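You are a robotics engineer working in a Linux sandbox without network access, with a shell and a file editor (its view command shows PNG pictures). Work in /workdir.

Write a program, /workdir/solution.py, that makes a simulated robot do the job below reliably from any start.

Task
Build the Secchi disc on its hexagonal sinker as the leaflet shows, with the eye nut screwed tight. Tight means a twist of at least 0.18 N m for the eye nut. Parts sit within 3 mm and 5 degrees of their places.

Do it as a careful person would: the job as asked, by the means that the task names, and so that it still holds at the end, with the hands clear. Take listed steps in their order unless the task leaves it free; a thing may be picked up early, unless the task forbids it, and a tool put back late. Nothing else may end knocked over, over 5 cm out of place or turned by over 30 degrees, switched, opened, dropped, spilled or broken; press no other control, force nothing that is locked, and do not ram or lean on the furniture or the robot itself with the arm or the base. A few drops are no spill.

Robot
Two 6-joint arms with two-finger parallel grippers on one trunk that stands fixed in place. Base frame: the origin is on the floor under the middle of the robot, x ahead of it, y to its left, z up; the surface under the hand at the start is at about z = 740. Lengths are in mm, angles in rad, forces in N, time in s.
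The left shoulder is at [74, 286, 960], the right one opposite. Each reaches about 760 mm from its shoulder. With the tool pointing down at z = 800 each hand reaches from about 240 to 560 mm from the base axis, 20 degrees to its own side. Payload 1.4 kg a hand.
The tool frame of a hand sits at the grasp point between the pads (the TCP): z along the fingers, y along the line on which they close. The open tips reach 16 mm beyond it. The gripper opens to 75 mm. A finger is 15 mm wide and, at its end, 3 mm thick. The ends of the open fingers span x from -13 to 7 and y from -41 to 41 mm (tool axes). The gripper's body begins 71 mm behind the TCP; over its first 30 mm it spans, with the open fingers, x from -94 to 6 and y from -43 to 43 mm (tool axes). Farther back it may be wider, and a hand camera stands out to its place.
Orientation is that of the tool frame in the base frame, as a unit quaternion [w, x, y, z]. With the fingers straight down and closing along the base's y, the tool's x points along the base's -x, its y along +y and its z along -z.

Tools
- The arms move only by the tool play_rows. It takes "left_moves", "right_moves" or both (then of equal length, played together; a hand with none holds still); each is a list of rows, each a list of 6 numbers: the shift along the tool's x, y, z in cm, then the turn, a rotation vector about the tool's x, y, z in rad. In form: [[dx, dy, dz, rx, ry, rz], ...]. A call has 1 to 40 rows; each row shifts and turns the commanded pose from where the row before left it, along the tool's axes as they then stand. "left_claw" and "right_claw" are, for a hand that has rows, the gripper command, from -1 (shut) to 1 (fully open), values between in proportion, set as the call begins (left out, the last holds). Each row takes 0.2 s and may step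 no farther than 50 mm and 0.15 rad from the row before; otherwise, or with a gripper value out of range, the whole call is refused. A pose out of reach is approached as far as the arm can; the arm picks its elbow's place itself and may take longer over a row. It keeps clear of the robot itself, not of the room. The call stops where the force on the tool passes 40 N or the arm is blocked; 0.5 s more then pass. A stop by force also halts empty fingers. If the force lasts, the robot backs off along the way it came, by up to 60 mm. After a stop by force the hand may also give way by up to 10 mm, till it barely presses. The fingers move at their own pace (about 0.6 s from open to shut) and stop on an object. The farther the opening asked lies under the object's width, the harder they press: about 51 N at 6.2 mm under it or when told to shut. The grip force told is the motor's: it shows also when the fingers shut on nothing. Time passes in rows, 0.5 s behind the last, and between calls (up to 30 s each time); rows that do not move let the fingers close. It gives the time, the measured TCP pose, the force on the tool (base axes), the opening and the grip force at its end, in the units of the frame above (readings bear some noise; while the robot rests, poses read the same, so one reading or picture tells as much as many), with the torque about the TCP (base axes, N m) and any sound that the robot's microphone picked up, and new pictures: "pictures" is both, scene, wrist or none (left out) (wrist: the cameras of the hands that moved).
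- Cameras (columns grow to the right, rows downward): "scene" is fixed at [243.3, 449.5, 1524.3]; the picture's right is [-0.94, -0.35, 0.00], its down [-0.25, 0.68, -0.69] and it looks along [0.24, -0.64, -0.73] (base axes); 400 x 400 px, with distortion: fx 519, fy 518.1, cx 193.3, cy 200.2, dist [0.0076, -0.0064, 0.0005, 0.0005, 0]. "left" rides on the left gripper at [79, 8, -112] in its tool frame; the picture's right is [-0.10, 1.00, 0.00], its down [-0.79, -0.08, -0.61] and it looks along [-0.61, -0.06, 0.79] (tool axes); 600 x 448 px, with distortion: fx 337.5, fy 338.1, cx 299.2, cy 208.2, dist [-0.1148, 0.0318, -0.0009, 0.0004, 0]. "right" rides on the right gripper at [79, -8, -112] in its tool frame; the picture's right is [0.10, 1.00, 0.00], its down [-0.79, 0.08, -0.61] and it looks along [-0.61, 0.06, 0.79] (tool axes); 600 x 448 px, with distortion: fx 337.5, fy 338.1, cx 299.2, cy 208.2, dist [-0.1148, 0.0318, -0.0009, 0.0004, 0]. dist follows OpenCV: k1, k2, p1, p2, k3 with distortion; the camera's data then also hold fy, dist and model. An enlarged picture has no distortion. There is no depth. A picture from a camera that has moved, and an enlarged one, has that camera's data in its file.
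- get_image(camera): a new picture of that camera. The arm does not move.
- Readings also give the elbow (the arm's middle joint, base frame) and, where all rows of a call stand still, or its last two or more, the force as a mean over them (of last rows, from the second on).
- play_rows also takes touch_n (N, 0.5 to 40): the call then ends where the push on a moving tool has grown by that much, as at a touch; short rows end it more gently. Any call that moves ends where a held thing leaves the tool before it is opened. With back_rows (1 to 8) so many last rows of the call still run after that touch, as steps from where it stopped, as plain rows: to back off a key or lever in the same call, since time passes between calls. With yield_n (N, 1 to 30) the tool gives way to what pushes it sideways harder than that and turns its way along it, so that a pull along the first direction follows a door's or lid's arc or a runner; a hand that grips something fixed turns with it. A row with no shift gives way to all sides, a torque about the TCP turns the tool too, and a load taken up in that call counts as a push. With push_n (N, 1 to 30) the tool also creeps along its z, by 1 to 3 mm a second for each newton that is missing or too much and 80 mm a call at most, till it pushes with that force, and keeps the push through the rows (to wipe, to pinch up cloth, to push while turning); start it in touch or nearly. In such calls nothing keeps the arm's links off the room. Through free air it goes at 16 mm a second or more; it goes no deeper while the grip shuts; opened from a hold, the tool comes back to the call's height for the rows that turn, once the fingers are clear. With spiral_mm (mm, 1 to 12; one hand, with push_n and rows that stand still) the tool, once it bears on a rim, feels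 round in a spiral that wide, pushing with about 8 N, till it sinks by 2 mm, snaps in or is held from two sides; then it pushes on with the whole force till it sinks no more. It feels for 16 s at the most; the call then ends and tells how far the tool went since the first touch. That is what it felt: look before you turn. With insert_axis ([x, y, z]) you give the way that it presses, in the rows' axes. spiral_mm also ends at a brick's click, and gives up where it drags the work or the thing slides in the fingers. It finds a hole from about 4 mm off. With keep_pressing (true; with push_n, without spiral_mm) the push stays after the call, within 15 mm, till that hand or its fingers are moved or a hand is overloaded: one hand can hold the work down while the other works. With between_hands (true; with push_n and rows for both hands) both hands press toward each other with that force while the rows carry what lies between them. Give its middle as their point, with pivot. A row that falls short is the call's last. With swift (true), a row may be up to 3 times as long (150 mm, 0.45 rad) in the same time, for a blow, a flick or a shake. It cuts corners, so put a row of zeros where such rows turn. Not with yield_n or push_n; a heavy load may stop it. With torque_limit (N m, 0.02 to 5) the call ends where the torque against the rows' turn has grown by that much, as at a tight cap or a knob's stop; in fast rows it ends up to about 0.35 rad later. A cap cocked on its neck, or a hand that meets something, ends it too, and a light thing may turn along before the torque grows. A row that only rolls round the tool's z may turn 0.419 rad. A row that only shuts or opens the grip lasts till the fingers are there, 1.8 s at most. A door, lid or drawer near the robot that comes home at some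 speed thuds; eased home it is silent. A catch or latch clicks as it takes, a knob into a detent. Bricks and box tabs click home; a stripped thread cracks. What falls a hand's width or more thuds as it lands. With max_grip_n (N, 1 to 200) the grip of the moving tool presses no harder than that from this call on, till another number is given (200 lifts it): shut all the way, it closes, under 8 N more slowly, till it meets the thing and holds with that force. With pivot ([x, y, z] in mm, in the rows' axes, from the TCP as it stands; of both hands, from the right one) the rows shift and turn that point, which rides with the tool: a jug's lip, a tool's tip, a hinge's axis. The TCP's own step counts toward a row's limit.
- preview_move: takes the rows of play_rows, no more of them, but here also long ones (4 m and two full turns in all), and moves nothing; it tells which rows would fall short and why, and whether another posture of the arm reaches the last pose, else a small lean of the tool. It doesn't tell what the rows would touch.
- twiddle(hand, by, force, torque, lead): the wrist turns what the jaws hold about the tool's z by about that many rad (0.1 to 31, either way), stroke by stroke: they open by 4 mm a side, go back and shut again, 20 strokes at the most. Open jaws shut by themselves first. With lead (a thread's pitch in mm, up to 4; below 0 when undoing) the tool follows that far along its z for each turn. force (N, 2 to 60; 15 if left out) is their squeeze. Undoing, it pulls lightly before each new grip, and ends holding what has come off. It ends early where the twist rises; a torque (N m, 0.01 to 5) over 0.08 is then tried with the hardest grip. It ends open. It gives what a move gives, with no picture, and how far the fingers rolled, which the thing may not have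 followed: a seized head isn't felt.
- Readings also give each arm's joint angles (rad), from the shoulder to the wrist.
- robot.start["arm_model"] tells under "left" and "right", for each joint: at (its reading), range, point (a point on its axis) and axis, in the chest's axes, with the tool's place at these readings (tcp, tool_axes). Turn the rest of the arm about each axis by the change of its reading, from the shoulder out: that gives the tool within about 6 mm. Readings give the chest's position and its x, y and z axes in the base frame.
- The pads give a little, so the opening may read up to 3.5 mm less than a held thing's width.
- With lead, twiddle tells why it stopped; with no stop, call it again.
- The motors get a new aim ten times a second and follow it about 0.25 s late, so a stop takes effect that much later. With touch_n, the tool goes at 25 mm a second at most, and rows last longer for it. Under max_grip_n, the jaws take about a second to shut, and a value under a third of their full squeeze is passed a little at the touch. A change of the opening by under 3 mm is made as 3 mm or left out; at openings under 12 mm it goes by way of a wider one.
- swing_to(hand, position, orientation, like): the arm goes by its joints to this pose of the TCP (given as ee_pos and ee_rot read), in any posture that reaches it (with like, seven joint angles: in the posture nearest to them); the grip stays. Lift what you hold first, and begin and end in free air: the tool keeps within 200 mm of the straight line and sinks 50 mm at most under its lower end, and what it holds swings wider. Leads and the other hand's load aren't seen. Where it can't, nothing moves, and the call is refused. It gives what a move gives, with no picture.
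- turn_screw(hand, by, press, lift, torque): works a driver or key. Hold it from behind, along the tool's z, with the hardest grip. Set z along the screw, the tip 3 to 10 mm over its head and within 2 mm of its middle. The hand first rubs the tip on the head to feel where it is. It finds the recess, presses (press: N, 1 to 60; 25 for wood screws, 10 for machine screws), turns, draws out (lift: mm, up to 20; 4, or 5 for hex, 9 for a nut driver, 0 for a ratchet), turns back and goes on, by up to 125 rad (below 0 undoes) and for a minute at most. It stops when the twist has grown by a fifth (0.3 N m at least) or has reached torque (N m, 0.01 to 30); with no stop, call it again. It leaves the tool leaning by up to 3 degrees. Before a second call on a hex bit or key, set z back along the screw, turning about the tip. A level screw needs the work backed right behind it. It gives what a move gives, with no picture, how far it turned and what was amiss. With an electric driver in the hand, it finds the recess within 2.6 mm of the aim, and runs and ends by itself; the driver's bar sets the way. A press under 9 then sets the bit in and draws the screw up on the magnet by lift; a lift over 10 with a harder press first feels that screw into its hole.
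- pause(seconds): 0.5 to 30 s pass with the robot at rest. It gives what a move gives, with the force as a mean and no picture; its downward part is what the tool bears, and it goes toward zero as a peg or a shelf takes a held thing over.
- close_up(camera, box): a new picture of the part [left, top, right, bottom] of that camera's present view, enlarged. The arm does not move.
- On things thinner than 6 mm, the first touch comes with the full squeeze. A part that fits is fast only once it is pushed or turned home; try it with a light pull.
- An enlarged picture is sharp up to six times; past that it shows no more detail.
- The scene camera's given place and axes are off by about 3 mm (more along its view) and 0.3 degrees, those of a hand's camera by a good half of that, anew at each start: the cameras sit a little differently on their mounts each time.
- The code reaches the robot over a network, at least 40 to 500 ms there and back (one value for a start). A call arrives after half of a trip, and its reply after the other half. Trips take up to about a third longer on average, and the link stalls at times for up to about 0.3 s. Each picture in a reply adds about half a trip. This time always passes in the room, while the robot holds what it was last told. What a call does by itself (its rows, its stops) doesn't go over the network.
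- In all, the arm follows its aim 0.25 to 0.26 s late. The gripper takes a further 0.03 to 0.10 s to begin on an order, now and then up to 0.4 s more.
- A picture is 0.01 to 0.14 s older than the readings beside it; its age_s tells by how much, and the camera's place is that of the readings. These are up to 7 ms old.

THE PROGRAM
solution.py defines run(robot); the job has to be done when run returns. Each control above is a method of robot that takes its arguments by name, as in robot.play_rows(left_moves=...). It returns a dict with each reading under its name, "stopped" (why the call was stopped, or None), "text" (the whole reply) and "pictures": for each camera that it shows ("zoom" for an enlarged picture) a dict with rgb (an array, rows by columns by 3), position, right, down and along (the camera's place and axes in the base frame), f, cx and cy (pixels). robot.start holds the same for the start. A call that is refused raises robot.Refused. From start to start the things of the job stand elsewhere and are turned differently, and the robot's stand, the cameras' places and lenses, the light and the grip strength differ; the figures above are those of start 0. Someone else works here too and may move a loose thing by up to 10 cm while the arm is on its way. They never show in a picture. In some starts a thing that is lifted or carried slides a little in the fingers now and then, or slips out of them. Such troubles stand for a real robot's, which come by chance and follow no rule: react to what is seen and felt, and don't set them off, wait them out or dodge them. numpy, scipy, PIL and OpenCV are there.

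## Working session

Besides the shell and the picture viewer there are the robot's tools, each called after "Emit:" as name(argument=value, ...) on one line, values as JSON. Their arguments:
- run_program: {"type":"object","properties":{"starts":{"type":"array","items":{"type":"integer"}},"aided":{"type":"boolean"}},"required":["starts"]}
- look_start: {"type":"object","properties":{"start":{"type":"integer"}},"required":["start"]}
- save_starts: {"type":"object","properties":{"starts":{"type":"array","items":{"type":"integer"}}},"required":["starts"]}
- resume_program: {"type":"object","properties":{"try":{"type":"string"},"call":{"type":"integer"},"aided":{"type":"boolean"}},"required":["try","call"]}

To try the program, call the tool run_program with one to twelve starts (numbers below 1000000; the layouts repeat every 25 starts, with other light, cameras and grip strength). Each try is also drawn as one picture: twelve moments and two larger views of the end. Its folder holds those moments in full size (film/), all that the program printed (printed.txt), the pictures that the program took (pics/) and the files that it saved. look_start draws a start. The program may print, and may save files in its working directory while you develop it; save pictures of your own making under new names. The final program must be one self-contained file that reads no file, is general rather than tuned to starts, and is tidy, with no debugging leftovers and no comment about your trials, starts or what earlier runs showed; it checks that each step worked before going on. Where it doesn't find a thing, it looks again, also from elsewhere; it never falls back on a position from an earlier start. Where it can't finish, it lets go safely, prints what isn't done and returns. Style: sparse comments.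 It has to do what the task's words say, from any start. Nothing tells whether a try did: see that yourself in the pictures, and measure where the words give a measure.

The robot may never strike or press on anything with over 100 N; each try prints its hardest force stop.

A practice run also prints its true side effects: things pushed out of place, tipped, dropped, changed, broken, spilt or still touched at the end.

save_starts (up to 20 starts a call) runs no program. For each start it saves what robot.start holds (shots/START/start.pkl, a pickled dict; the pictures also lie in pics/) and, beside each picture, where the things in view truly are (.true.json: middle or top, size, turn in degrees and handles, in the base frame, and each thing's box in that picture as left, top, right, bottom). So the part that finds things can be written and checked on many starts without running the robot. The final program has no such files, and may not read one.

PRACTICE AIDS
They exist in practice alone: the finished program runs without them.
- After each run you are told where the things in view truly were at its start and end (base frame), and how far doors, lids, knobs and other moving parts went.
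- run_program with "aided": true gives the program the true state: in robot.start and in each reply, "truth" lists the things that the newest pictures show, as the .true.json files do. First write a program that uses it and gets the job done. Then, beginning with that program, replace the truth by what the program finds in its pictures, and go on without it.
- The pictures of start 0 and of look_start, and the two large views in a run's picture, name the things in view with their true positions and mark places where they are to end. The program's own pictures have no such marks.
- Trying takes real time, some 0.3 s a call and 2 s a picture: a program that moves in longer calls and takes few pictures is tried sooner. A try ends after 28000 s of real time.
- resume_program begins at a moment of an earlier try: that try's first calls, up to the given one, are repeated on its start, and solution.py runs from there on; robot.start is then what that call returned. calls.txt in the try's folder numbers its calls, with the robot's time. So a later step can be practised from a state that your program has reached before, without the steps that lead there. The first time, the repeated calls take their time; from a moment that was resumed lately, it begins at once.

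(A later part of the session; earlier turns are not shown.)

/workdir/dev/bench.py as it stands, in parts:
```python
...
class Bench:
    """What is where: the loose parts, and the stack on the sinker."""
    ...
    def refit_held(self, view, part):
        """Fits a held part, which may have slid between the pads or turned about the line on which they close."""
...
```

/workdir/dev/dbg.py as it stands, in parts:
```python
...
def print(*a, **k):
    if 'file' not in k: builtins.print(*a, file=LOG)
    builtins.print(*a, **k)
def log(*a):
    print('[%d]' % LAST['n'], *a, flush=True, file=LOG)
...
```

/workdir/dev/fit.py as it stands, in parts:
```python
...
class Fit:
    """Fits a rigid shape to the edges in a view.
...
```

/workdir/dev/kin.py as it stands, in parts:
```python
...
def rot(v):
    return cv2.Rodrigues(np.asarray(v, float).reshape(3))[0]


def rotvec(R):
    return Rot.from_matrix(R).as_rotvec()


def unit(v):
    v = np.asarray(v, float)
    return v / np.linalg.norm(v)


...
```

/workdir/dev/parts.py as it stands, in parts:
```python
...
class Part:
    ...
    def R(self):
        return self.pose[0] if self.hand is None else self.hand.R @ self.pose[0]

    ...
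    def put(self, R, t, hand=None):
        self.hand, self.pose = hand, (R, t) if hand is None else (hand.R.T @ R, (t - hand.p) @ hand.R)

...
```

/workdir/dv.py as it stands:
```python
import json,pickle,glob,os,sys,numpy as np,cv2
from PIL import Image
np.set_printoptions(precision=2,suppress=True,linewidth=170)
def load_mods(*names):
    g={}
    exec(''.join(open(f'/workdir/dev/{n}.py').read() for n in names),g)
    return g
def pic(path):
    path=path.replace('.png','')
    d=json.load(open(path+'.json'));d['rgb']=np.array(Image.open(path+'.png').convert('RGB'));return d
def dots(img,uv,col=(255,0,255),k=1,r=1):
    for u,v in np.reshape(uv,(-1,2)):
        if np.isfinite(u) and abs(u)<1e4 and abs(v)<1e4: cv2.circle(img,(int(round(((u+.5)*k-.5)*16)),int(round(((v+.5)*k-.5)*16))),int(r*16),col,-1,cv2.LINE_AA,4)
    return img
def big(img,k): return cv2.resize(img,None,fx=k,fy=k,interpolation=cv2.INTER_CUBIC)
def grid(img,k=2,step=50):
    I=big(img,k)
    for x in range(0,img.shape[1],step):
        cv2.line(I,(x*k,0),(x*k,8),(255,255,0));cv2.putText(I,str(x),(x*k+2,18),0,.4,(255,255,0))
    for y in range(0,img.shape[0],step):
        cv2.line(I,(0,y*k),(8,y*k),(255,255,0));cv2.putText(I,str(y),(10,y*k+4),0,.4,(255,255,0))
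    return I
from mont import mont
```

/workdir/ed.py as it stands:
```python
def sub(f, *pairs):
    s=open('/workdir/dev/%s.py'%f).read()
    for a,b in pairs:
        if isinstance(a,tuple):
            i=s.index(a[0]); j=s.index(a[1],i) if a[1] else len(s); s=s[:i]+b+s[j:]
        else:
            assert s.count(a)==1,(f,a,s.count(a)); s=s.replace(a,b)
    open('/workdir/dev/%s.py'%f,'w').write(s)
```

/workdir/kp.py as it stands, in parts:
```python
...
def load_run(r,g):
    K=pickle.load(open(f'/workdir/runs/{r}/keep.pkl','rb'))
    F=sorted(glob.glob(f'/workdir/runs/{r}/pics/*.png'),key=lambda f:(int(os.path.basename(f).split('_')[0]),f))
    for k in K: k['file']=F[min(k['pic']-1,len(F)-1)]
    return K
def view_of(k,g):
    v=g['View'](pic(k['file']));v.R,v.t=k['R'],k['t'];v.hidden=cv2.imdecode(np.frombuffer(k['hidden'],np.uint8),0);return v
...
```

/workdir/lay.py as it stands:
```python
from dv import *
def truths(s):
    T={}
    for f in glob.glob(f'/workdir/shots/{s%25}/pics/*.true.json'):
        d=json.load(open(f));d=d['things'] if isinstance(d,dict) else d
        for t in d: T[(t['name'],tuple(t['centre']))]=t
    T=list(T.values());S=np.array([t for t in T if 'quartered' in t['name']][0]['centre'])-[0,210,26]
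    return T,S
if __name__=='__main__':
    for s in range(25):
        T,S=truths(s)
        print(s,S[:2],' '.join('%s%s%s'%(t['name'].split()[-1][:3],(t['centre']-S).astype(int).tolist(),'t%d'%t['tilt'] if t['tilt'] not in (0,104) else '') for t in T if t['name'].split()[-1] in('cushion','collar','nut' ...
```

Emit:
run_program(starts=[282,276,1070,1015,1093,1061,1042,1056,1053,1062,1011,1012], aided=true)

```text
start 282: the program ran to its end; ended at 888 s after 587 calls; force stops 0; side effects: none; picture: runs/046_start282/film.png
truly, at the start (base frame, mm): rubber cushion middle [515.0, -152.0, 752.0], turned -153.0 degrees; rubber cushion middle [384.0, -173.0, 751.0], turned 89.0 degrees; quartered disc middle [492.0, 190.0, 774.0], turned -90.0 degrees; brass collar middle [493.0, 66.0, 752.0], turned -103.0 degrees; eye nut middle [411.0, -253.0, 752.0], turned -21.0 degrees; hexagonal sinker middle [492.0, -20.0, 791.0], turned -90.0 degrees; green work board middle [492.0, 30.0, 757.0], turned -90.0 degrees; secchi disc leaflet middle [690.0, 34.0, 883.0], turned -89.0 degrees
truly, at the end (base frame, mm): rubber cushion middle [492.0, -20.0, 810.0], turned 120.0 degrees; quartered disc middle [492.0, -20.0, 796.0], turned -89.0 degrees; brass collar middle [491.0, -20.0, 818.0], turned -144.0 degrees; eye nut middle [492.0, -20.0, 848.0], turned -97.0 degrees
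The Secchi disc is built and its eye nut is tight.

start 276: the program ran to its end; ended at 790 s after 547 calls; force stops 0; side effects: none; picture: runs/046_start276/film.png
truly, at the start (base frame, mm): rubber cushion middle [465.0, -197.0, 752.0], turned -29.0 degrees; rubber cushion middle [440.0, 65.0, 752.0], turned 110.0 degrees; quartered disc middle [492.0, 190.0, 774.0], turned -90.0 degrees; brass collar middle [396.0, -196.0, 752.0], turned 22.0 degrees; eye nut middle [484.0, -79.0, 757.0], turned -130.0 degrees; hexagonal sinker middle [492.0, -20.0, 791.0], turned -90.0 degrees; green work board middle [492.0, 30.0, 757.0], turned -90.0 degrees; secchi disc leaflet middle [699.0, 5.0, 883.0], turned -92.0 degrees
truly, at the end (base frame, mm): rubber cushion middle [491.0, -20.0, 810.0], turned -9.0 degrees; quartered disc middle [491.0, -20.0, 796.0], turned -90.0 degrees; brass collar middle [492.0, -21.0, 818.0], turned 24.0 degrees; eye nut middle [492.0, -20.0, 848.0], turned -165.0 degrees
The Secchi disc is built and its eye nut is tight.

start 1070: the program ran to its end; ended at 811 s after 645 calls; force stops 0; side effects: none; picture: runs/046_start1070/film.png
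truly, at the start (base frame, mm): rubber cushion middle [521.0, -212.0, 744.0], turned 89.0 degrees; rubber cushion middle [499.0, 118.0, 752.0], turned -40.0 degrees; quartered disc middle [542.0, 240.0, 774.0], turned -90.0 degrees; brass collar middle [429.0, -165.0, 750.0], turned -92.0 degrees; eye nut middle [519.0, -132.0, 757.0], turned 93.0 degrees; green work board middle [542.0, 80.0, 757.0], turned -90.0 degrees; hexagonal sinker middle [542.0, 30.0, 791.0], turned -90.0 degrees
truly, at the end (base frame, mm): rubber cushion middle [542.0, 30.0, 810.0], turned 84.0 degrees; quartered disc middle [541.0, 30.0, 796.0], turned -87.0 degrees; brass collar middle [542.0, 30.0, 818.0], turned -102.0 degrees; eye nut middle [542.0, 30.0, 848.0], turned -95.0 degrees
The Secchi disc is built and its eye nut is tight.

start 1015: the program ran to its end; ended at 811 s after 577 calls; force stops 0; side effects: none; picture: runs/046_start1015/film.png
truly, at the start (base frame, mm): rubber cushion middle [464.0, -161.0, 752.0], turned 64.0 degrees; rubber cushion middle [407.0, -124.0, 752.0], turned 111.0 degrees; quartered disc middle [492.0, 140.0, 774.0], turned -90.0 degrees; brass collar middle [487.0, -258.0, 752.0], turned -90.0 degrees; eye nut middle [414.0, -306.0, 749.0], turned 73.0 degrees; green work board middle [492.0, -20.0, 757.0], turned -90.0 degrees; hexagonal sinker middle [492.0, -70.0, 791.0], turned -90.0 degrees
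truly, at the end (base frame, mm): rubber cushion middle [492.0, -70.0, 810.0], turned 96.0 degrees; quartered disc middle [491.0, -70.0, 796.0], turned -89.0 degrees; brass collar middle [492.0, -70.0, 818.0], turned -63.0 degrees; eye nut middle [492.0, -70.0, 848.0], turned -99.0 degrees
The Secchi disc is built and its eye nut is tight.

start 1093: the program ran to its end; ended at 935 s after 632 calls; force stops 0; side effects: none; picture: runs/046_start1093/film.png
truly, at the start (base frame, mm): rubber cushion middle [433.0, -129.0, 750.0], turned 112.0 degrees; rubber cushion middle [484.0, -7.0, 752.0], turned -173.0 degrees; quartered disc middle [542.0, 140.0, 774.0], turned -90.0 degrees; brass collar middle [495.0, -133.0, 752.0], turned -174.0 degrees; eye nut middle [421.0, -270.0, 749.0], turned -6.0 degrees; hexagonal sinker middle [542.0, -70.0, 791.0], turned -90.0 degrees; green work board middle [542.0, -20.0, 757.0], turned -90.0 degrees; secchi disc leaflet middle [745.0, -96.0, 883.0], turned -93.0 degrees
truly, at the end (base frame, mm): rubber cushion middle [542.0, -70.0, 810.0], turned 133.0 degrees; quartered disc middle [542.0, -70.0, 796.0], turned -89.0 degrees; brass collar middle [541.0, -70.0, 818.0], turned -167.0 degrees; eye nut middle [541.0, -70.0, 848.0], turned -98.0 degrees
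Trying again: the left hand was stopped on its way
The Secchi disc is built and its eye nut is tight.

start 1061: the program ran to its end; ended at 881 s after 672 calls; force stops 0; side effects: none; picture: runs/046_start1061/film.png
truly, at the start (base frame, mm): rubber cushion middle [487.0, -92.0, 752.0], turned -90.0 degrees; rubber cushion middle [421.0, -64.0, 752.0], turned -56.0 degrees; quartered disc middle [492.0, 240.0, 774.0], turned -90.0 degrees; brass collar middle [497.0, -198.0, 749.0], turned 28.0 degrees; eye nut middle [581.0, -206.0, 749.0], turned 107.0 degrees; hexagonal sinker middle [492.0, 30.0, 791.0], turned -90.0 degrees; green work board middle [492.0, 80.0, 757.0], turned -90.0 degrees
truly, at the end (base frame, mm): rubber cushion middle [493.0, 30.0, 810.0], turned -75.0 degrees; quartered disc middle [492.0, 30.0, 796.0], turned -90.0 degrees; brass collar middle [492.0, 30.0, 818.0], turned 142.0 degrees; eye nut middle [492.0, 30.0, 848.0], turned -89.0 degrees
Trying again: the collar slipped out
The Secchi disc is built and its eye nut is tight.

start 1042: the program ran to its end; ended at 889 s after 581 calls; force stops 0; side effects: none; picture: runs/046_start1042/film.png
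truly, at the start (base frame, mm): rubber cushion middle [482.0, -1.0, 752.0], turned 74.0 degrees; rubber cushion middle [384.0, 56.0, 751.0], turned 55.0 degrees; quartered disc middle [492.0, 140.0, 774.0], turned -90.0 degrees; brass collar middle [544.0, -310.0, 744.0], turned 96.0 degrees; eye nut middle [388.0, -290.0, 752.0], turned 124.0 degrees; hexagonal sinker middle [492.0, -70.0, 791.0], turned -90.0 degrees; green work board middle [492.0, -20.0, 757.0], turned -90.0 degrees; secchi disc leaflet middle [704.0, -5.0, 883.0], turned -90.0 degrees; clipboard middle [550.0, 750.0, 859.0], turned -90.0 degrees
truly, at the end (base frame, mm): rubber cushion middle [492.0, -70.0, 810.0], turned 77.0 degrees; quartered disc middle [492.0, -70.0, 796.0], turned -90.0 degrees; brass collar middle [492.0, -70.0, 818.0], turned 70.0 degrees; eye nut middle [492.0, -70.0, 848.0], turned 79.0 degrees
Trying again: the left hand was stopped on its way
Trying again: the eye nut slipped out
The Secchi disc is built and its eye nut is tight.

start 1056: the program ran to its end; ended at 897 s after 549 calls; force stops 0; side effects: none; picture: runs/046_start1056/film.png
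truly, at the start (base frame, mm): rubber cushion middle [558.0, -368.0, 744.0], turned -14.0 degrees; rubber cushion middle [490.0, -37.0, 752.0], turned -122.0 degrees; quartered disc middle [542.0, 90.0, 774.0], turned -90.0 degrees; brass collar middle [433.0, -180.0, 751.0], turned 104.0 degrees; eye nut middle [554.0, -44.0, 757.0], turned -152.0 degrees; hexagonal sinker middle [542.0, -120.0, 791.0], turned -90.0 degrees; green work board middle [542.0, -70.0, 757.0], turned -90.0 degrees; secchi disc leaflet middle [744.0, -120.0, 883.0], turned -90.0 degrees
truly, at the end (base frame, mm): rubber cushion middle [543.0, -120.0, 810.0], turned 4.0 degrees; quartered disc middle [543.0, -120.0, 796.0], turned -89.0 degrees; brass collar middle [543.0, -120.0, 818.0], turned 90.0 degrees; eye nut middle [542.0, -120.0, 848.0], turned -129.0 degrees
Trying again: there is no free place for the eye nut
Trying again: there is no free place for the eye nut
Trying again: there is no free place for the eye nut
Trying again: there is no free place for the eye nut
The Secchi disc is built and its eye nut is tight.

start 1053: the program ran to its end; ended at 1094 s after 647 calls; force stops 0; side effects: none; picture: runs/046_start1053/film.png
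truly, at the start (base frame, mm): rubber cushion middle [421.0, -27.0, 752.0], turned 103.0 degrees; rubber cushion middle [404.0, -102.0, 752.0], turned 47.0 degrees; quartered disc middle [492.0, 240.0, 774.0], turned -90.0 degrees; brass collar middle [554.0, -217.0, 744.0], turned -93.0 degrees; eye nut middle [481.0, -28.0, 757.0], turned 155.0 degrees; hexagonal sinker middle [492.0, 30.0, 791.0], turned -90.0 degrees; green work board middle [492.0, 80.0, 757.0], turned -90.0 degrees; secchi disc leaflet middle [703.0, 41.0, 883.0], turned -90.0 degrees
truly, at the end (base frame, mm): rubber cushion middle [492.0, 30.0, 810.0], turned 59.0 degrees; quartered disc middle [492.0, 29.0, 796.0], turned -92.0 degrees; brass collar middle [492.0, 29.0, 818.0], turned -74.0 degrees; eye nut middle [492.0, 30.0, 848.0], turned -94.0 degrees
The Secchi disc is built and its eye nut is tight.

start 1062: the program ran to its end; ended at 832 s after 587 calls; force stops 0; side effects: none; picture: runs/046_start1062/film.png
truly, at the start (base frame, mm): rubber cushion middle [563.0, -143.0, 749.0], turned -68.0 degrees; rubber cushion middle [445.0, -169.0, 744.0], turned -43.0 degrees; quartered disc middle [492.0, 290.0, 774.0], turned -90.0 degrees; brass collar middle [397.0, -77.0, 752.0], turned 81.0 degrees; eye nut middle [437.0, 16.0, 757.0], turned 78.0 degrees; hexagonal sinker middle [492.0, 80.0, 791.0], turned -90.0 degrees; green work board middle [492.0, 130.0, 757.0], turned -90.0 degrees; secchi disc leaflet middle [695.0, 104.0, 883.0], turned -88.0 degrees
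truly, at the end (base frame, mm): rubber cushion middle [492.0, 80.0, 810.0], turned -32.0 degrees; quartered disc middle [491.0, 80.0, 796.0], turned -89.0 degrees; brass collar middle [491.0, 80.0, 818.0], turned 105.0 degrees; eye nut middle [492.0, 80.0, 848.0], turned 29.0 degrees; green work board middle [492.0, 130.0, 757.0], turned -90.0 degrees
Trying again: the collar slipped out
The Secchi disc is built and its eye nut is tight.

start 1011: the program ran to its end; ended at 883 s after 639 calls; force stops 0; side effects: none; picture: runs/046_start1011/film.png
truly, at the start (base frame, mm): rubber cushion middle [487.0, -92.0, 752.0], turned -90.0 degrees; rubber cushion middle [421.0, -64.0, 752.0], turned -56.0 degrees; quartered disc middle [492.0, 240.0, 774.0], turned -90.0 degrees; brass collar middle [497.0, -198.0, 749.0], turned 28.0 degrees; eye nut middle [581.0, -206.0, 749.0], turned 107.0 degrees; hexagonal sinker middle [492.0, 30.0, 791.0], turned -90.0 degrees; green work board middle [492.0, 80.0, 757.0], turned -90.0 degrees
truly, at the end (base frame, mm): rubber cushion middle [486.0, 32.0, 810.0], turned -76.0 degrees; quartered disc middle [486.0, 32.0, 796.0], turned -91.0 degrees; brass collar middle [486.0, 32.0, 818.0], turned -28.0 degrees; eye nut middle [486.0, 32.0, 848.0], turned -88.0 degrees
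The Secchi disc is built and its eye nut is tight.

start 1012: the program ran to its end; ended at 936 s after 601 calls; force stops 0; side effects: none; picture: runs/046_start1012/film.png
truly, at the start (base frame, mm): rubber cushion middle [563.0, -143.0, 749.0], turned -68.0 degrees; rubber cushion middle [445.0, -169.0, 744.0], turned -43.0 degrees; quartered disc middle [492.0, 290.0, 774.0], turned -90.0 degrees; brass collar middle [397.0, -77.0, 752.0], turned 81.0 degrees; eye nut middle [437.0, 16.0, 757.0], turned 78.0 degrees; hexagonal sinker middle [492.0, 80.0, 791.0], turned -90.0 degrees; green work board middle [492.0, 130.0, 757.0], turned -90.0 degrees; secchi disc leaflet middle [695.0, 104.0, 883.0], turned -88.0 degrees
truly, at the end (base frame, mm): rubber cushion middle [490.0, 81.0, 810.0], turned -25.0 degrees; quartered disc middle [490.0, 81.0, 796.0], turned -90.0 degrees; brass collar middle [490.0, 81.0, 818.0], turned 101.0 degrees; eye nut middle [491.0, 81.0, 848.0], turned 96.0 degrees; green work board middle [491.0, 131.0, 757.0], turned -90.0 degrees
Trying again: the eye nut slipped out
The Secchi disc is built and its eye nut is tight.
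```

```bash
cd /workdir && rm -rf old/dev11 && cp -r dev old/dev11; grep -H "REBASE\|SHORT\|STOPPED" runs/046*/log.txt | cut -c6-190; python3 - <<'E'
import re,glob,numpy as np
L=[]
for f in glob.glob('/workdir/runs/046*/log.txt'):
    for l in open(f):
        if '] lag ' in l:
            m=re.findall(r'\[([^\]]*)\]',l); a,b=np.array(m[1].split(),float),np.array(m[2].split(),float);L.append(np.r_[a,np.linalg.norm(a),np.linalg.norm(b)])
print(len(L));print(np.percentile(L,[0,1,5,50,95,99,100],axis=0).round(1))
E
cat sm.sh; ./sm.sh 046_start1056 | cut -c1-210 | head -70
```

```text
046_start1012/log.txt:[312] STOPPED stopped in row 8 (right hand): the held thing left the tool; the commanded pose is now the measured one
046_start1042/log.txt:[96] STOPPED stopped in row 6 (left hand): the held thing left the tool; the commanded pose is now the measured one
046_start1042/log.txt:[325] lag [ 1.85 -4.58 13.61] [ 0.06  1.82 -0.48] REBASE
046_start1042/log.txt:[353] STOPPED stopped in row 7 (right hand): the held thing left the tool; the commanded pose is now the measured one
046_start1061/log.txt:[214] STOPPED stopped in row 8 (right hand): the held thing left the tool; the commanded pose is now the measured one
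046_start1062/log.txt:[304] STOPPED stopped in row 1 (left hand): the held thing left the tool; the commanded pose is now the measured one
046_start1093/log.txt:[163] STOPPED stopped in row 5 (left hand): the held thing left the tool; the commanded pose is now the measured one
046_start1093/log.txt:[532] SHORT 19 , approached as far as the arm can: row 1 (row 1: the arm can't take that pose from this posture; short by 0.0 mm and 0.052 rad)
046_start1093/log.txt:[629] lag [11.84 -3.14 16.24] [-0.2   0.39 -0.62] REBASE
046_start276/log.txt:[429] STOPPED stopped in row 1 (left hand): the held thing left the tool; the commanded pose is now the measured one
046_start276/log.txt:[454] STOPPED stopped in row 1 (left hand): the held thing left the tool; the commanded pose is now the measured one
046_start276/log.txt:[465] STOPPED stopped in row 1 (left hand): the held thing left the tool; the commanded pose is now the measured one
500
[[-6.6 -5.4 -5.5  0.2  0.1]
 [-4.2 -3.4 -5.1  0.7  0.1]
 [-2.9 -2.4 -3.7  1.3  0.2]
 [ 0.3  0.   1.2  3.3  0.5]
 [ 3.4  2.7  6.7  7.8  1.1]
 [ 4.9  4.4  9.1 10.7  1.7]
 [11.8  8.6 16.2 20.3  2.7]]
#!/bin/bash
# compact summary of a run's log
for r in "$@"; do echo "== $r"; grep -E 'Trying|STOPPED|SOUND|\] (try|aside|gone|STEP|sweep|lost|tight)|Not done|Secchi|Traceback|Error|hands are' $(ls runs/$r/log.txt runs/$r/printed.txt 2>/dev/null | head -1) | sed -E "s/ board .* cpu.*//; s/'//g; s/stopped in //; s/; the commanded.*//; s/ +/ /g; s/cushion, disc, cushion, collar/4/" | cut -c1-150 | head -${N:-45}; done
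== 046_start1056
[20] STEP []
[54] try [0. 0.] [ 0.52 0.16 80.17]
[70] STEP [cushion]
[73] gone collar ERR [ 32.9 -48.1 7.6] yaw 108.0 tilt 0
[97] aside collar [-165.64 -6.42 -3.72] [0. 0. 1.] [-0.61 -1.35 -0.21] ERR [-1.6 -0.4 -0.7] yaw 104.0 tilt 0
[101] STEP [cushion]
Trying again: there is no free place for the eye nut
[123] STEP [cushion]
Trying again: there is no free place for the eye nut
[125] STEP [cushion]
Trying again: there is no free place for the eye nut
[127] STEP [cushion]
Trying again: there is no free place for the eye nut
[129] STEP [cushion]
[136] aside eye nut [-189.71 94.76 0.6 ] [-0.33 0.91 -0.24] [ 0.29 -0.2 0.32] ERR [ 0.4 -0.2 -1.8] yaw -159.0 tilt 104
[140] STEP [cushion]
[184] try [0. 0.] [ 0.7 0.01 79.66]
[197] STEP [cushion, disc]
[231] try [0. 0.] [-0.04 0.39 78.94]
[242] STEP [cushion, disc, cushion]
[275] try [0. 0.] [ 0.38 0.74 80.25]
[283] STEP [4]
[317] aside eye nut [-190.65 141.91 27.75] [-0.27 -0.18 0.95] [-0.64 -2.88 2.24] ERR [-1.9 1.1 1.6] yaw -48.0 tilt 20
[321] STEP [4]
[363] try [0. 0.] [-1.09 0.17 84.26]
[369] STEP [4, eye nut]
[369] sweep right [ 6.45 0.45 1.56 -0.84]
[548] STEP [4]
[548] STEP [4, eye nut]
The Secchi disc is built and its eye nut is tight.
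```

```bash
cd /workdir && grep "STEP" runs/046_start1011/log.txt | cut -c1-160
```

```text
[17] STEP [] board [492.0, 80.0, 757.0] -90.0 cpu 6
[66] STEP ['cushion'] board [492.0, 80.0, 757.0] -90.0 cpu 8
[95] STEP ['cushion'] board [492.0, 80.0, 757.0] -90.0 cpu 10
[162] STEP ['cushion', 'disc'] board [492.0, 80.0, 757.0] -90.0 cpu 12
[226] STEP ['cushion', 'disc', 'cushion'] board [492.0, 80.0, 757.0] -90.0 cpu 14
[278] STEP ['cushion', 'disc', 'cushion', 'collar'] board [492.0, 80.0, 757.0] -90.0 cpu 16
[308] STEP ['cushion', 'disc', 'cushion', 'collar'] board [492.0, 80.0, 757.0] -90.0 cpu 17
[344] STEP ['cushion', 'disc', 'cushion', 'collar'] board [492.0, 80.0, 757.0] -90.0 cpu 19
[390] STEP ['cushion', 'disc', 'cushion', 'collar', 'eye nut'] board [492.0, 80.0, 757.0] -90.0 cpu 20
[638] STEP ['cushion', 'disc', 'cushion', 'collar'] board [487.0, 82.0, 757.0] -91.0 cpu 23
[638] STEP ['cushion', 'disc', 'cushion', 'collar', 'eye nut'] board [487.0, 82.0, 757.0] -91.0 cpu 23
```

```bash
cd /workdir && awk '/^\[101\] STEP/,/^\[140\] STEP/' runs/046_start1056/log.txt | grep -v " down \| lag " | cut -c1-230; grep -E "stroke|sweep" runs/046_start1011/log.txt | cut -c1-120 | head -40
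```

```text
[101] STEP ['cushion'] board [542.0, -70.0, 757.0] -90.0 cpu 11
[101] grasp eye nut left 6.1 [-3.25 72.65 18.64] 0.16 0.75 22.9
[101] travel right [-290.78 -308.66  231.39] 39.4 1
[103] travel left [-3.25 72.65 63.64] 28.3 1
[105] cal left 0 0.0 [ 0.26 -0.46  0.06] [-0.19  4.62 -0.44] [1.78 1.85 1.35] 0.73 256
[106] measure eye nut 0.88 117 [ 8.58 81.14  7.6 ] [-0.47  0.85 -0.23] -150.9 ERR [-0.3 -0.4  0.1] yaw -152.0 tilt 104
[106] grasp eye nut left 8.1 [-3.72 72.09 19.57] 0.17 0.75 22.9
[111] cal left 0 0.0 [ 0.01 -0.13 -0.16] [-1.   -1.55  0.19] [1.1  1.16 0.61] 0.57 220
[111] cal left 1 0.0 [ 0.01 -0.13 -0.16] [-1.   -1.55  0.19] [1.1  1.16 0.61] 0.57 221
[111] cal left 1 1.0 [ 0.   -0.13 -0.23] [-0.71 -1.96  0.08] [30.05 30.05  0.61] 0.59 220
[112] measure eye nut 0.73 102 [ 7.55 81.14  7.55] [-0.47  0.85 -0.23] -151.0 ERR [-1.4 -0.4  0.1] yaw -152.0 tilt 104
[112] miss [  0.43  -2.08 -12.46] [ 6.3 -3.4 -1.3] 0
[117] measure eye nut 0.75 92 [ 6.84 80.93  7.48] [-0.48  0.85 -0.23] -150.3 ERR [-2.  -0.6 -0. ] yaw -152.0 tilt 104
[117] miss [ 0.91 -0.11 -0.31] [-2.8  1.5  1.2] 0
[118] gap 6.5 51.6 [-0.46 -1.02  1.22] [0.3 0.4 1.2]
[121] held eye nut 0.53 70 [-0.58 22.22  3.24] [ 0.36  0.5  -0.79] 6.5 [ 7.73 90.04 63.39] ERR [-0.2  9.8  9.2] yaw -137.0 tilt 100
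[122] held eye nut 0.53 65 [-0.08 22.2   3.12] [ 0.38  0.51 -0.78] 6.5 [ 7.34 90.22 63.29] ERR [-1.5  9.9  9.3] yaw -137.0 tilt 100
Trying again: there is no free place for the eye nut
[123] STEP ['cushion'] board [542.0, -70.0, 757.0] -90.0 cpu 14
[124] held eye nut 0.53 69 [ 5.38 14.25  9.9 ] [ 0.43  0.08 -0.9 ] 6.5 [ 5.55 81.69 82.96] ERR [-2.3  4.4 -0.4] yaw -137.0 tilt 100
Trying again: there is no free place for the eye nut
[125] STEP ['cushion'] board [542.0, -70.0, 757.0] -90.0 cpu 15
[126] held eye nut 0.54 84 [ 3.86 10.14 13.63] [ 0.46 -0.4  -0.79] 6.5 [  6.68  76.31 111.53] ERR [-0.1  3.  -0.2] yaw -137.0 tilt 100
Trying again: there is no free place for the eye nut
[127] STEP ['cushion'] board [542.0, -70.0, 757.0] -90.0 cpu 16
[128] held eye nut 0.88 64 [ 2.67 13.05 15.79] [ 0.79  0.35 -0.5 ] 6.5 [ 10.65  77.41 140.81] ERR [ 0.9 -0.3  2. ] yaw -137.0 tilt 100
Trying again: there is no free place for the eye nut
[129] STEP ['cushion'] board [542.0, -70.0, 757.0] -90.0 cpu 17
[129] travel left [-205.96   94.12   43.38] 30.0 1
[131] cal left 0 0.0 [-0.35 -0.22 -0.07] [ 0.39 -3.79  3.52] [1.81 2.34 3.08] 0.66 272
[136] aside eye nut [-189.71   94.76    0.6 ] [-0.33  0.91 -0.24] [ 0.29 -0.2   0.32] ERR [ 0.4 -0.2 -1.8] yaw -159.0 tilt 104
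[139] cal left 0 0.0 [-0.05  0.06  0.08] [ 0.19 -0.46  0.16] [1.16 1.2  0.68] 0.69 302
[140] measure eye nut 0.75 119 [-188.33   97.48   -0.15] [-0.42  0.88 -0.23] -155.7 ERR [-1.6  0.8  0.3] yaw -156.0 tilt 104
[140] STEP ['cushion'] board [542.0, -70.0, 757.0] -90.0 cpu 18
[390] sweep left [ 6.45  0.45  0.64 -1.76]
[399] stroke 35.2 0.01 [ 2.6 -1.4  0.4]
[482] stroke 7.0 0.01 [-0.3  0.8 -0.3]
[498] stroke 7.3 0.01 [ 1.  -0.2  0.1]
[508] stroke 7.2 -0.03 [-1.7  2.7  1.2]
[522] stroke 7.2 -0.01 [-2.5  2.  -0.3]
[532] stroke 7.0 -0.04 [-4.1  2.8 -0.6]
[544] stroke 7.3 0.01 [ 0.  -0.3  0.2]
[555] stroke 7.0 0.0 [ 1.3 -1.6  1.1]
[569] stroke 7.0 0.01 [-0.3  0.7 -0.1]
[581] stroke 7.0 -0.02 [ 1.2 -1.2  1.5]
[595] stroke 7.3 -0.03 [ 0.7  0.  -0.4]
[607] stroke 7.0 0.01 [-2.1  2.   0.2]
[621] stroke 7.3 -0.03 [-1.8  0.9 -0.4]
```

```bash
cd /workdir && sed -n 40,200p fake.py | cut -c1-220; cat t255.py | cut -c1-200
```

```text
        return s.reply()
def one(n):
    T,S=truths(n);rb=Fake();OUT.clear();t0=time.time();rng=np.random.default_rng(n)
    class J(Job):
        def scan(s):
            for p in s.bench.loose():
                if p.t is None: p.put(*p.was)
        def measure(s,p): return True
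        def approach(s,*a):
            a[0].was=a[0].pose;rb.g=Job.approach(s,*a);return rb.g
        def measure_held(s): pass
        def let_go(s):
            p=s.bench.held;Job.let_go(s)
            if p is s.bench.nut and p.stands() and np.linalg.norm(p.t[:2])>20: p.put(p.R,np.r_[p.t[:2],31+(TABLE if off_board(p.t)>0 else 0)])
    def res(job):
        rb.job=job;B=job.bench;B.calibrate=lambda *a:True;job.spread=lambda:0
        for a in job.arms: a.astray=False;a.look=lambda:None;a.correct(np.r_[a.error[:26],S[0],S[1],0])
        for t in T:
            c=t['centre']-S;R=np.eye(3)
            if 'nut' in t['name']: R=rz(np.radians(t['yaw']))@rx(np.radians(t['tilt']));B.nut.put(R,c+6.5*R[:,2])
            elif t['name'].split()[-1] in('cushion','collar'):
                if t['tilt']:
                    e=np.abs(c[:2]-BOARD_AT[:2])-BOARD_HALF;o=np.zeros(3);i=e.argmax();o[i]=np.sign((c-BOARD_AT)[i]);R=rot(np.cross(UP,o)*np.radians(t['tilt']))
                (B.collar if 'collar' in t['name'] else next(k for k in B.cushions if k.t is None)).put(R,c)
        if JIT:
            for p in B.parts[1:]:
                for _ in range(50):
                    X=p.t+np.r_[rng.uniform(-70,70,2),0];X[2]=TABLE if off_board(X)>0 else 0
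                    if B.room(X+10*UP,p)>p.size+8 and abs(off_board(X))>p.size and np.linalg.norm(X-STAND_AT)>124:
                        R,z=p.rests(np.r_[-50,0,X[2]])[rng.integers(36) if p is B.nut else 0];p.put(R,np.r_[X[:2],z]);break
        return True
    g['Job']=J;g['resume']=res
    try: run(rb)
    except Exception: OUT.append(traceback.format_exc())
    o=[k for i,k in enumerate(OUT) if i==0 or k!=OUT[i-1]]
    print(n,S[:2],rb.job.tight,'%.0fs'%(time.time()-t0),' | '.join(o),flush=True)
for n in [int(a) for a in sys.argv[1:] if a.isdigit()] or range(25): one(n)
import sys,pickle
A=sys.argv[1:];sys.argv=sys.argv[:1]
exec(open('fake.py').read().split('def one(n)')[0])
st=[pickle.loads(v) for v in pickle.load(open('runs/038_start255/ck.pkl','rb')).values()]
late=[s for s in st if len(s[0][1])==4][1]
rb=Fake();job=Job(rb);B=job.bench
for a,sa in zip(job.arms,late[1]): a.correct(sa[0])
for p,(pose,hand,_,steady) in zip(B.parts,late[0][0]): p.pose=pose
B.stack=[B.parts[i] for i in late[0][1]]
R0,t0=B.nut.pose;print(t0.round(1),R0.round(2))
for yaw in (-10,0,7,11,15):
    B.nut.put(rz(np.radians(yaw))@R0,t0)
    def onward(arm,R,hold,gap):
        tilt=standing_tilt(B.nut,R,hold);return -30. if tilt is None else -30*tilt
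    def only(arm,R,hold,gap):
        tilt=standing_tilt(B.nut,R,hold);return -300. if tilt is None else -30*tilt
    o=[]
    for f in (onward,only):
        g=job.plan.grasp(job.arms,B.nut,f);o.append('m%.0f w%.0f h%.2f l%.2f ease %.0f tilt %s clear %s draw %.0f'%(g.merit,g.width,wrap(heading(g.R)-g.arm.bearing(g.p)),np.arctan2(-g.R[2,0],-g.R[2,2]
    print(yaw,' | '.join(o))
```

```bash
cd /workdir && cat kp.py | cut -c1-220; cat ht2.py | cut -c1-220; ls runs/046_start1056/pics | sed -n '/^1[12]/p' | grep png | tr '\n' ' '; ls -d runs/*/pics | wc -l
```

```text
# helpers for keep.pkl
from dv import *
def load_run(r,g):
    K=pickle.load(open(f'/workdir/runs/{r}/keep.pkl','rb'))
    F=sorted(glob.glob(f'/workdir/runs/{r}/pics/*.png'),key=lambda f:(int(os.path.basename(f).split('_')[0]),f))
    for k in K: k['file']=F[min(k['pic']-1,len(F)-1)]
    return K
def view_of(k,g):
    v=g['View'](pic(k['file']));v.R,v.t=k['R'],k['t'];v.hidden=cv2.imdecode(np.frombuffer(k['hidden'],np.uint8),0);return v
def bench_of(k,g):
    B=g['Bench']();parts,stack=k['bench']
    for p,(pose,hand,Rt,steady) in zip(B.parts,parts):
        p.put(*Rt) if Rt else p.lose()
        p.steady=steady
    B.stack=[B.parts[i] for i in stack];return B
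def part_of(k,B): return {'cushion':B.cushions[0],'collar':B.collar,'disc':B.disc,'eye nut':B.nut}[k['name']]
def draw(k,g,model=True):
    v=view_of(k,g);B=bench_of(k,g);I=v.rgb.copy()
    sh=B.landmarks if k['tag']=='cal' else part_of(k,B).edges
    E=g['moved'](sh((v.t-k['ft'])@k['fR']),k['fR'],k['ft']);E=E[v.sees(E[:,:3])]
    if model: dots(I,v.project(E[:,:3]),(0,255,255),r=1)
    cv2.putText(I,'%d %s %.2f'%(k['n'],k['tag'],k['support']),(5,20),0,.6,(255,0,255),2);return I
if __name__=='__main__':
    g=load_mods('kin','cam','fit','shapes','parts','arm','bench');K=load_run(sys.argv[1],g)
    ns=[int(a) for a in sys.argv[2:]]
    mont([draw(k,g) for k in K if k['n'] in ns],'m.png',3)
from kp import *
import types
g=load_mods('kin','cam','fit','shapes','parts','arm','bench','plan','job');globals().update(g)
def rows(r):
    for k in load_run(r,g):
        if k['tag']=='held' and k['true'] is not None and k['name'] in('cushion','collar') and np.linalg.norm(k['ft'][:2])<12: yield k
if __name__=='__main__':
  for r in sys.argv[1:]:
    G=[];last=-99
    for k in rows(r):
        if k['n']-last>24 or G[-1][0]['name']!=k['name']: G.append([])
        G[-1].append(k);last=k['n']
    for ks in G:
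        E=np.array([(k['ft']-k['true'][0])@rz(heading(k['arm'][1])) for k in ks]);k=ks[0];ray=unit(k['ft']-k['t'])@rz(heading(k['arm'][1]))
        print(r[-3:],k['n'],k['name'][:3],len(ks),'gap %.1f'%k['arm'][2],'err',E.mean(0),'along %.1f'%(E.mean(0)@ray),'ray',ray,'inhand',(k['ft']-k['arm'][0])@k['arm'][1])
111_zoom.png 114_right.png 123_right.png 124_zoom.png 129_left.png 13
```

```bash
cd /workdir && sed -i "s/I=v.rgb.copy()/I=pic(k['file'])['rgb'].copy()/" kp.py && OMP_NUM_THREADS=1 python3 kp.py 046_start1056 117 121 122 124 126 128
```

```text
(no output)
```

View /workdir/m.png

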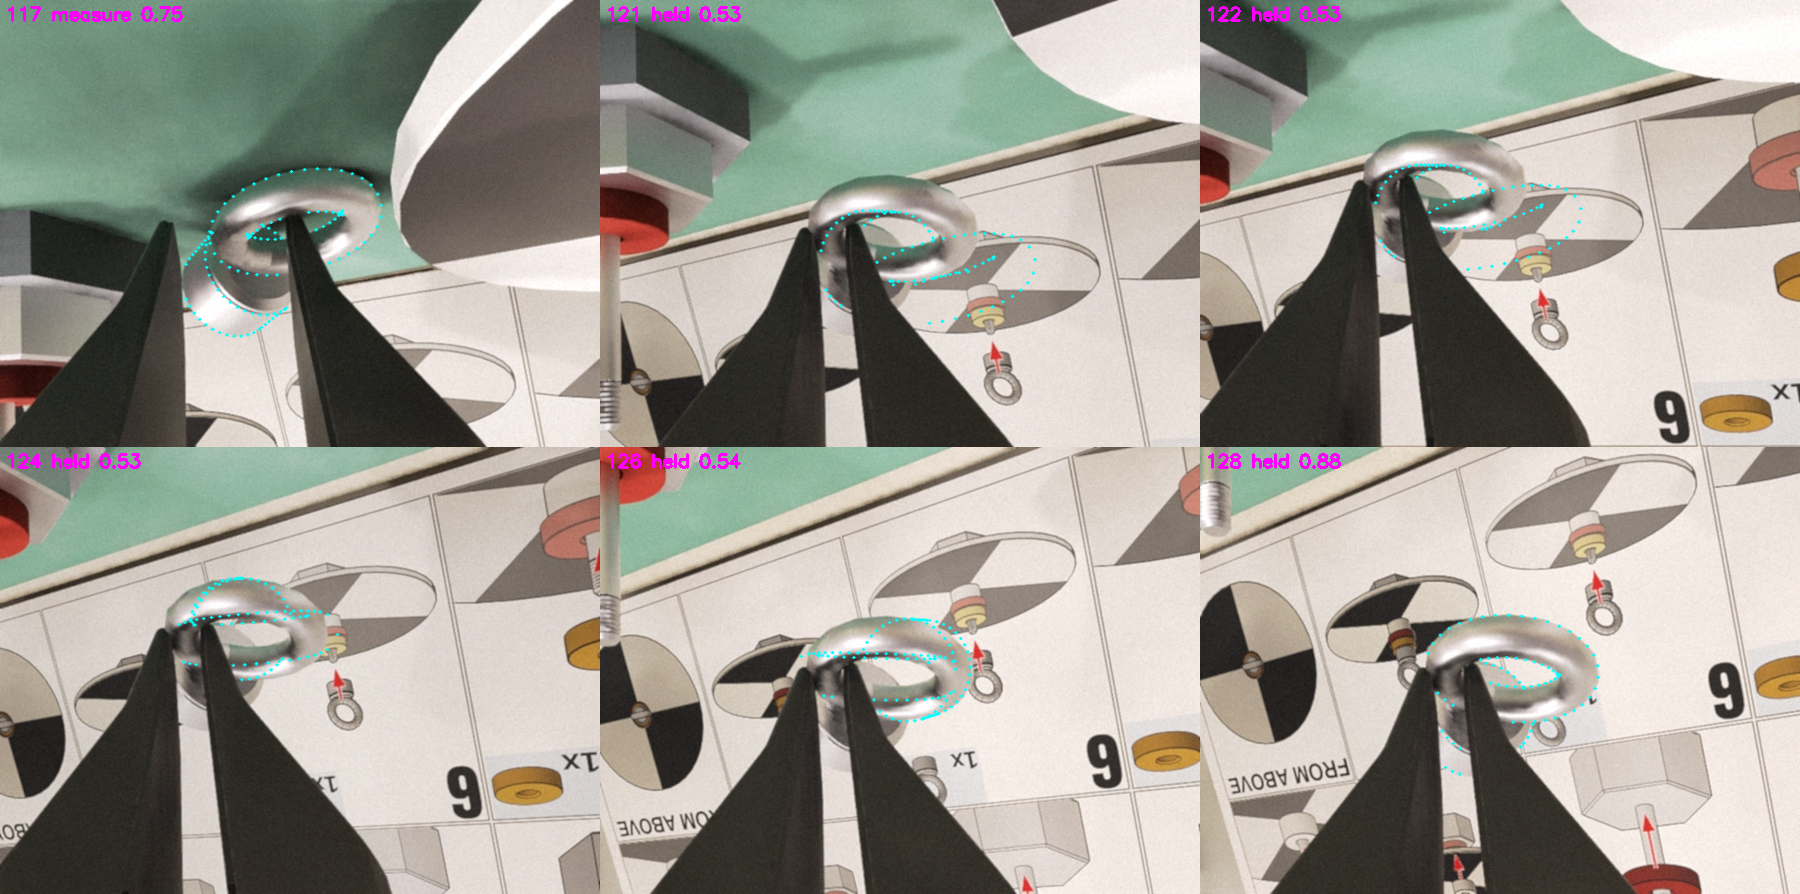

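```bash
cd /workdir && cat > h1.py <<'E'
from kp import *
import types,time
g=load_mods('kin','cam','fit','shapes','parts','arm','bench','plan');globals().update(g)
K={k['n']:k for k in load_run('046_start1056',g) if k['tag']=='held'}
def inhand(k,R,t): p,A,_=k['arm'];return A.T@R,(t-p)@A
Rt,tt=inhand(K[128],K[128]['fR'],K[128]['ft'])
k=K[121];R0,t0=inhand(k,k['pR'],k['pt']);print('prior',t0,R0[:,2],'true',tt,Rt[:,2],'turn in nut axes',rotvec(R0.T@Rt),'in tool',rotvec(Rt@R0.T))
for n in (121,122,124,126):
    k=K[n];v=view_of(k,g);p,A,gap=k['arm'];B=Bench();nut=B.nut
    f=Fit(v,nut.edges,A@Rt,p+A@tt,[.1,.1,.1,1.5,1.5,1.5],(3,2,1.2,.7,.5))
    nut.put(A@R0,p+A@t0,types.SimpleNamespace(p=p,R=A,gap=gap));t=time.time();h=B.refit_held(v,nut)
    print(n,'from true %.2f %.0f'%(f.support,f.count),'refit %.2f %.0f'%(h.support,h.count),inhand(k,h.R,h.t)[1],'%.1fs'%(time.time()-t))
E
OMP_NUM_THREADS=1 python3 h1.py
```

```text
prior [ 5.22 13.85 13.29] [ 0.75  0.53 -0.4 ] true [ 2.67 13.05 15.79] [ 0.79  0.35 -0.5 ] turn in nut axes [-0.07  0.2  -0.29] in tool [-0.35 -0.07 -0.03]
121 from true 0.91 62 refit 0.54 70 [-0.57 22.2   3.23] 0.4s
122 from true 0.81 62 refit 0.52 66 [ 0.41 22.23  2.34] 0.4s
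124 from true 0.90 62 refit 0.93 62 [ 3.37 13.   14.56] 0.4s
126 from true 0.91 62 refit 0.51 68 [-1.73 22.24  5.91] 0.4s
```

```bash
cd /workdir && cat > h2.py <<'E'
from kp import *
import types,time
g=load_mods('kin','cam','fit','shapes','parts','arm','bench','plan');globals().update(g)
def inhand(k,R,t): p,A,_=k['arm'];return A.T@R,(t-p)@A
rng=np.random.default_rng(0);ok=[];T=time.time()
for r in sorted(glob.glob('runs/046*')):
    K=[k for k in load_run(r[5:],g) if k['tag']=='held' and k['name']=='eye nut' and k['arm'][2]<15]
    if not K: continue
    best=max(K,key=lambda k:k['support']);Rt,tt=inhand(best,best['fR'],best['ft']);o=[]
    for k in K:
        if abs(k['n']-best['n'])>12: continue
        v=view_of(k,g);p,A,gap=k['arm'];B=Bench();nut=B.nut
        for i in range(12 if len(K)<3 else 5):
            wire=tt*[1,0,1];W=rot(rng.normal(0,.2,3))
            nut.put(A@W@Rt,p+A@(wire+W@(tt-wire)+rng.normal(0,1.5,3)),types.SimpleNamespace(p=p,R=A,gap=gap));h=B.refit_held(v,nut)
            Rh,th=inhand(k,h.R,h.t);o.append(int(np.linalg.norm(th-tt)<4 and Rh[:,2]@Rt[:,2]>np.cos(.25)))
    print(r,round(best['support'],2),sum(o),len(o));ok+=o
print(np.mean(ok),(time.time()-T)/len(ok))
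E
OMP_NUM_THREADS=1 python3 h2.py; PYTHONPATH=. python3 - <<'E'
from ed import sub
sub('bench',(("            rolls = [rot(a * unit(np.cross(R[:, 1], part.R[:, 1]) + 1e-6))","        poses = [(rot(a * R[:, 1]) @ A"),
"""            along = unit(np.cross(R[:, 1], part.R[:, 1]) + 1e-6)
            turns = [rot(a * along) @ rot(b * part.R[:, 1]) for a in np.arange(-1.5, 1.6, 0.3) for b in (-0.25, 0, 0.25)]
            starts = [(turn @ part.R, wire + turn @ (part.t - wire)) for turn in turns]
"""))
E
OMP_NUM_THREADS=1 python3 h1.py; OMP_NUM_THREADS=1 python3 h2.py
```

```text
runs/046_start1011 0.8 6 12
runs/046_start1012 0.93 10 12
runs/046_start1015 0.91 12 12
runs/046_start1053 0.85 6 12
runs/046_start1056 0.88 13 25
runs/046_start1061 0.78 9 12
runs/046_start1062 0.91 11 12
runs/046_start1070 0.9 11 12
runs/046_start276 0.8 11 12
runs/046_start282 0.51 5 12
0.706766917293233 0.4216185171801345
prior [ 5.22 13.85 13.29] [ 0.75  0.53 -0.4 ] true [ 2.67 13.05 15.79] [ 0.79  0.35 -0.5 ] turn in nut axes [-0.07  0.2  -0.29] in tool [-0.35 -0.07 -0.03]
121 from true 0.91 62 refit 0.55 70 [ 6.59 14.16  7.25] 1.5s
122 from true 0.81 62 refit 0.55 72 [ 8.2  13.01  4.48] 1.5s
124 from true 0.90 62 refit 0.64 57 [ 6.93 13.68  3.68] 1.5s
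126 from true 0.91 62 refit 0.57 56 [ 6.4  12.56  4.53] 1.4s
runs/046_start1011 0.8 8 12
runs/046_start1012 0.93 11 12
runs/046_start1015 0.91 12 12
runs/046_start1053 0.85 12 12
runs/046_start1056 0.88 16 25
runs/046_start1061 0.78 9 12
runs/046_start1062 0.91 12 12
runs/046_start1070 0.9 12 12
runs/046_start276 0.8 11 12
runs/046_start282 0.51 5 12
0.8120300751879699 1.2575576771470838
```

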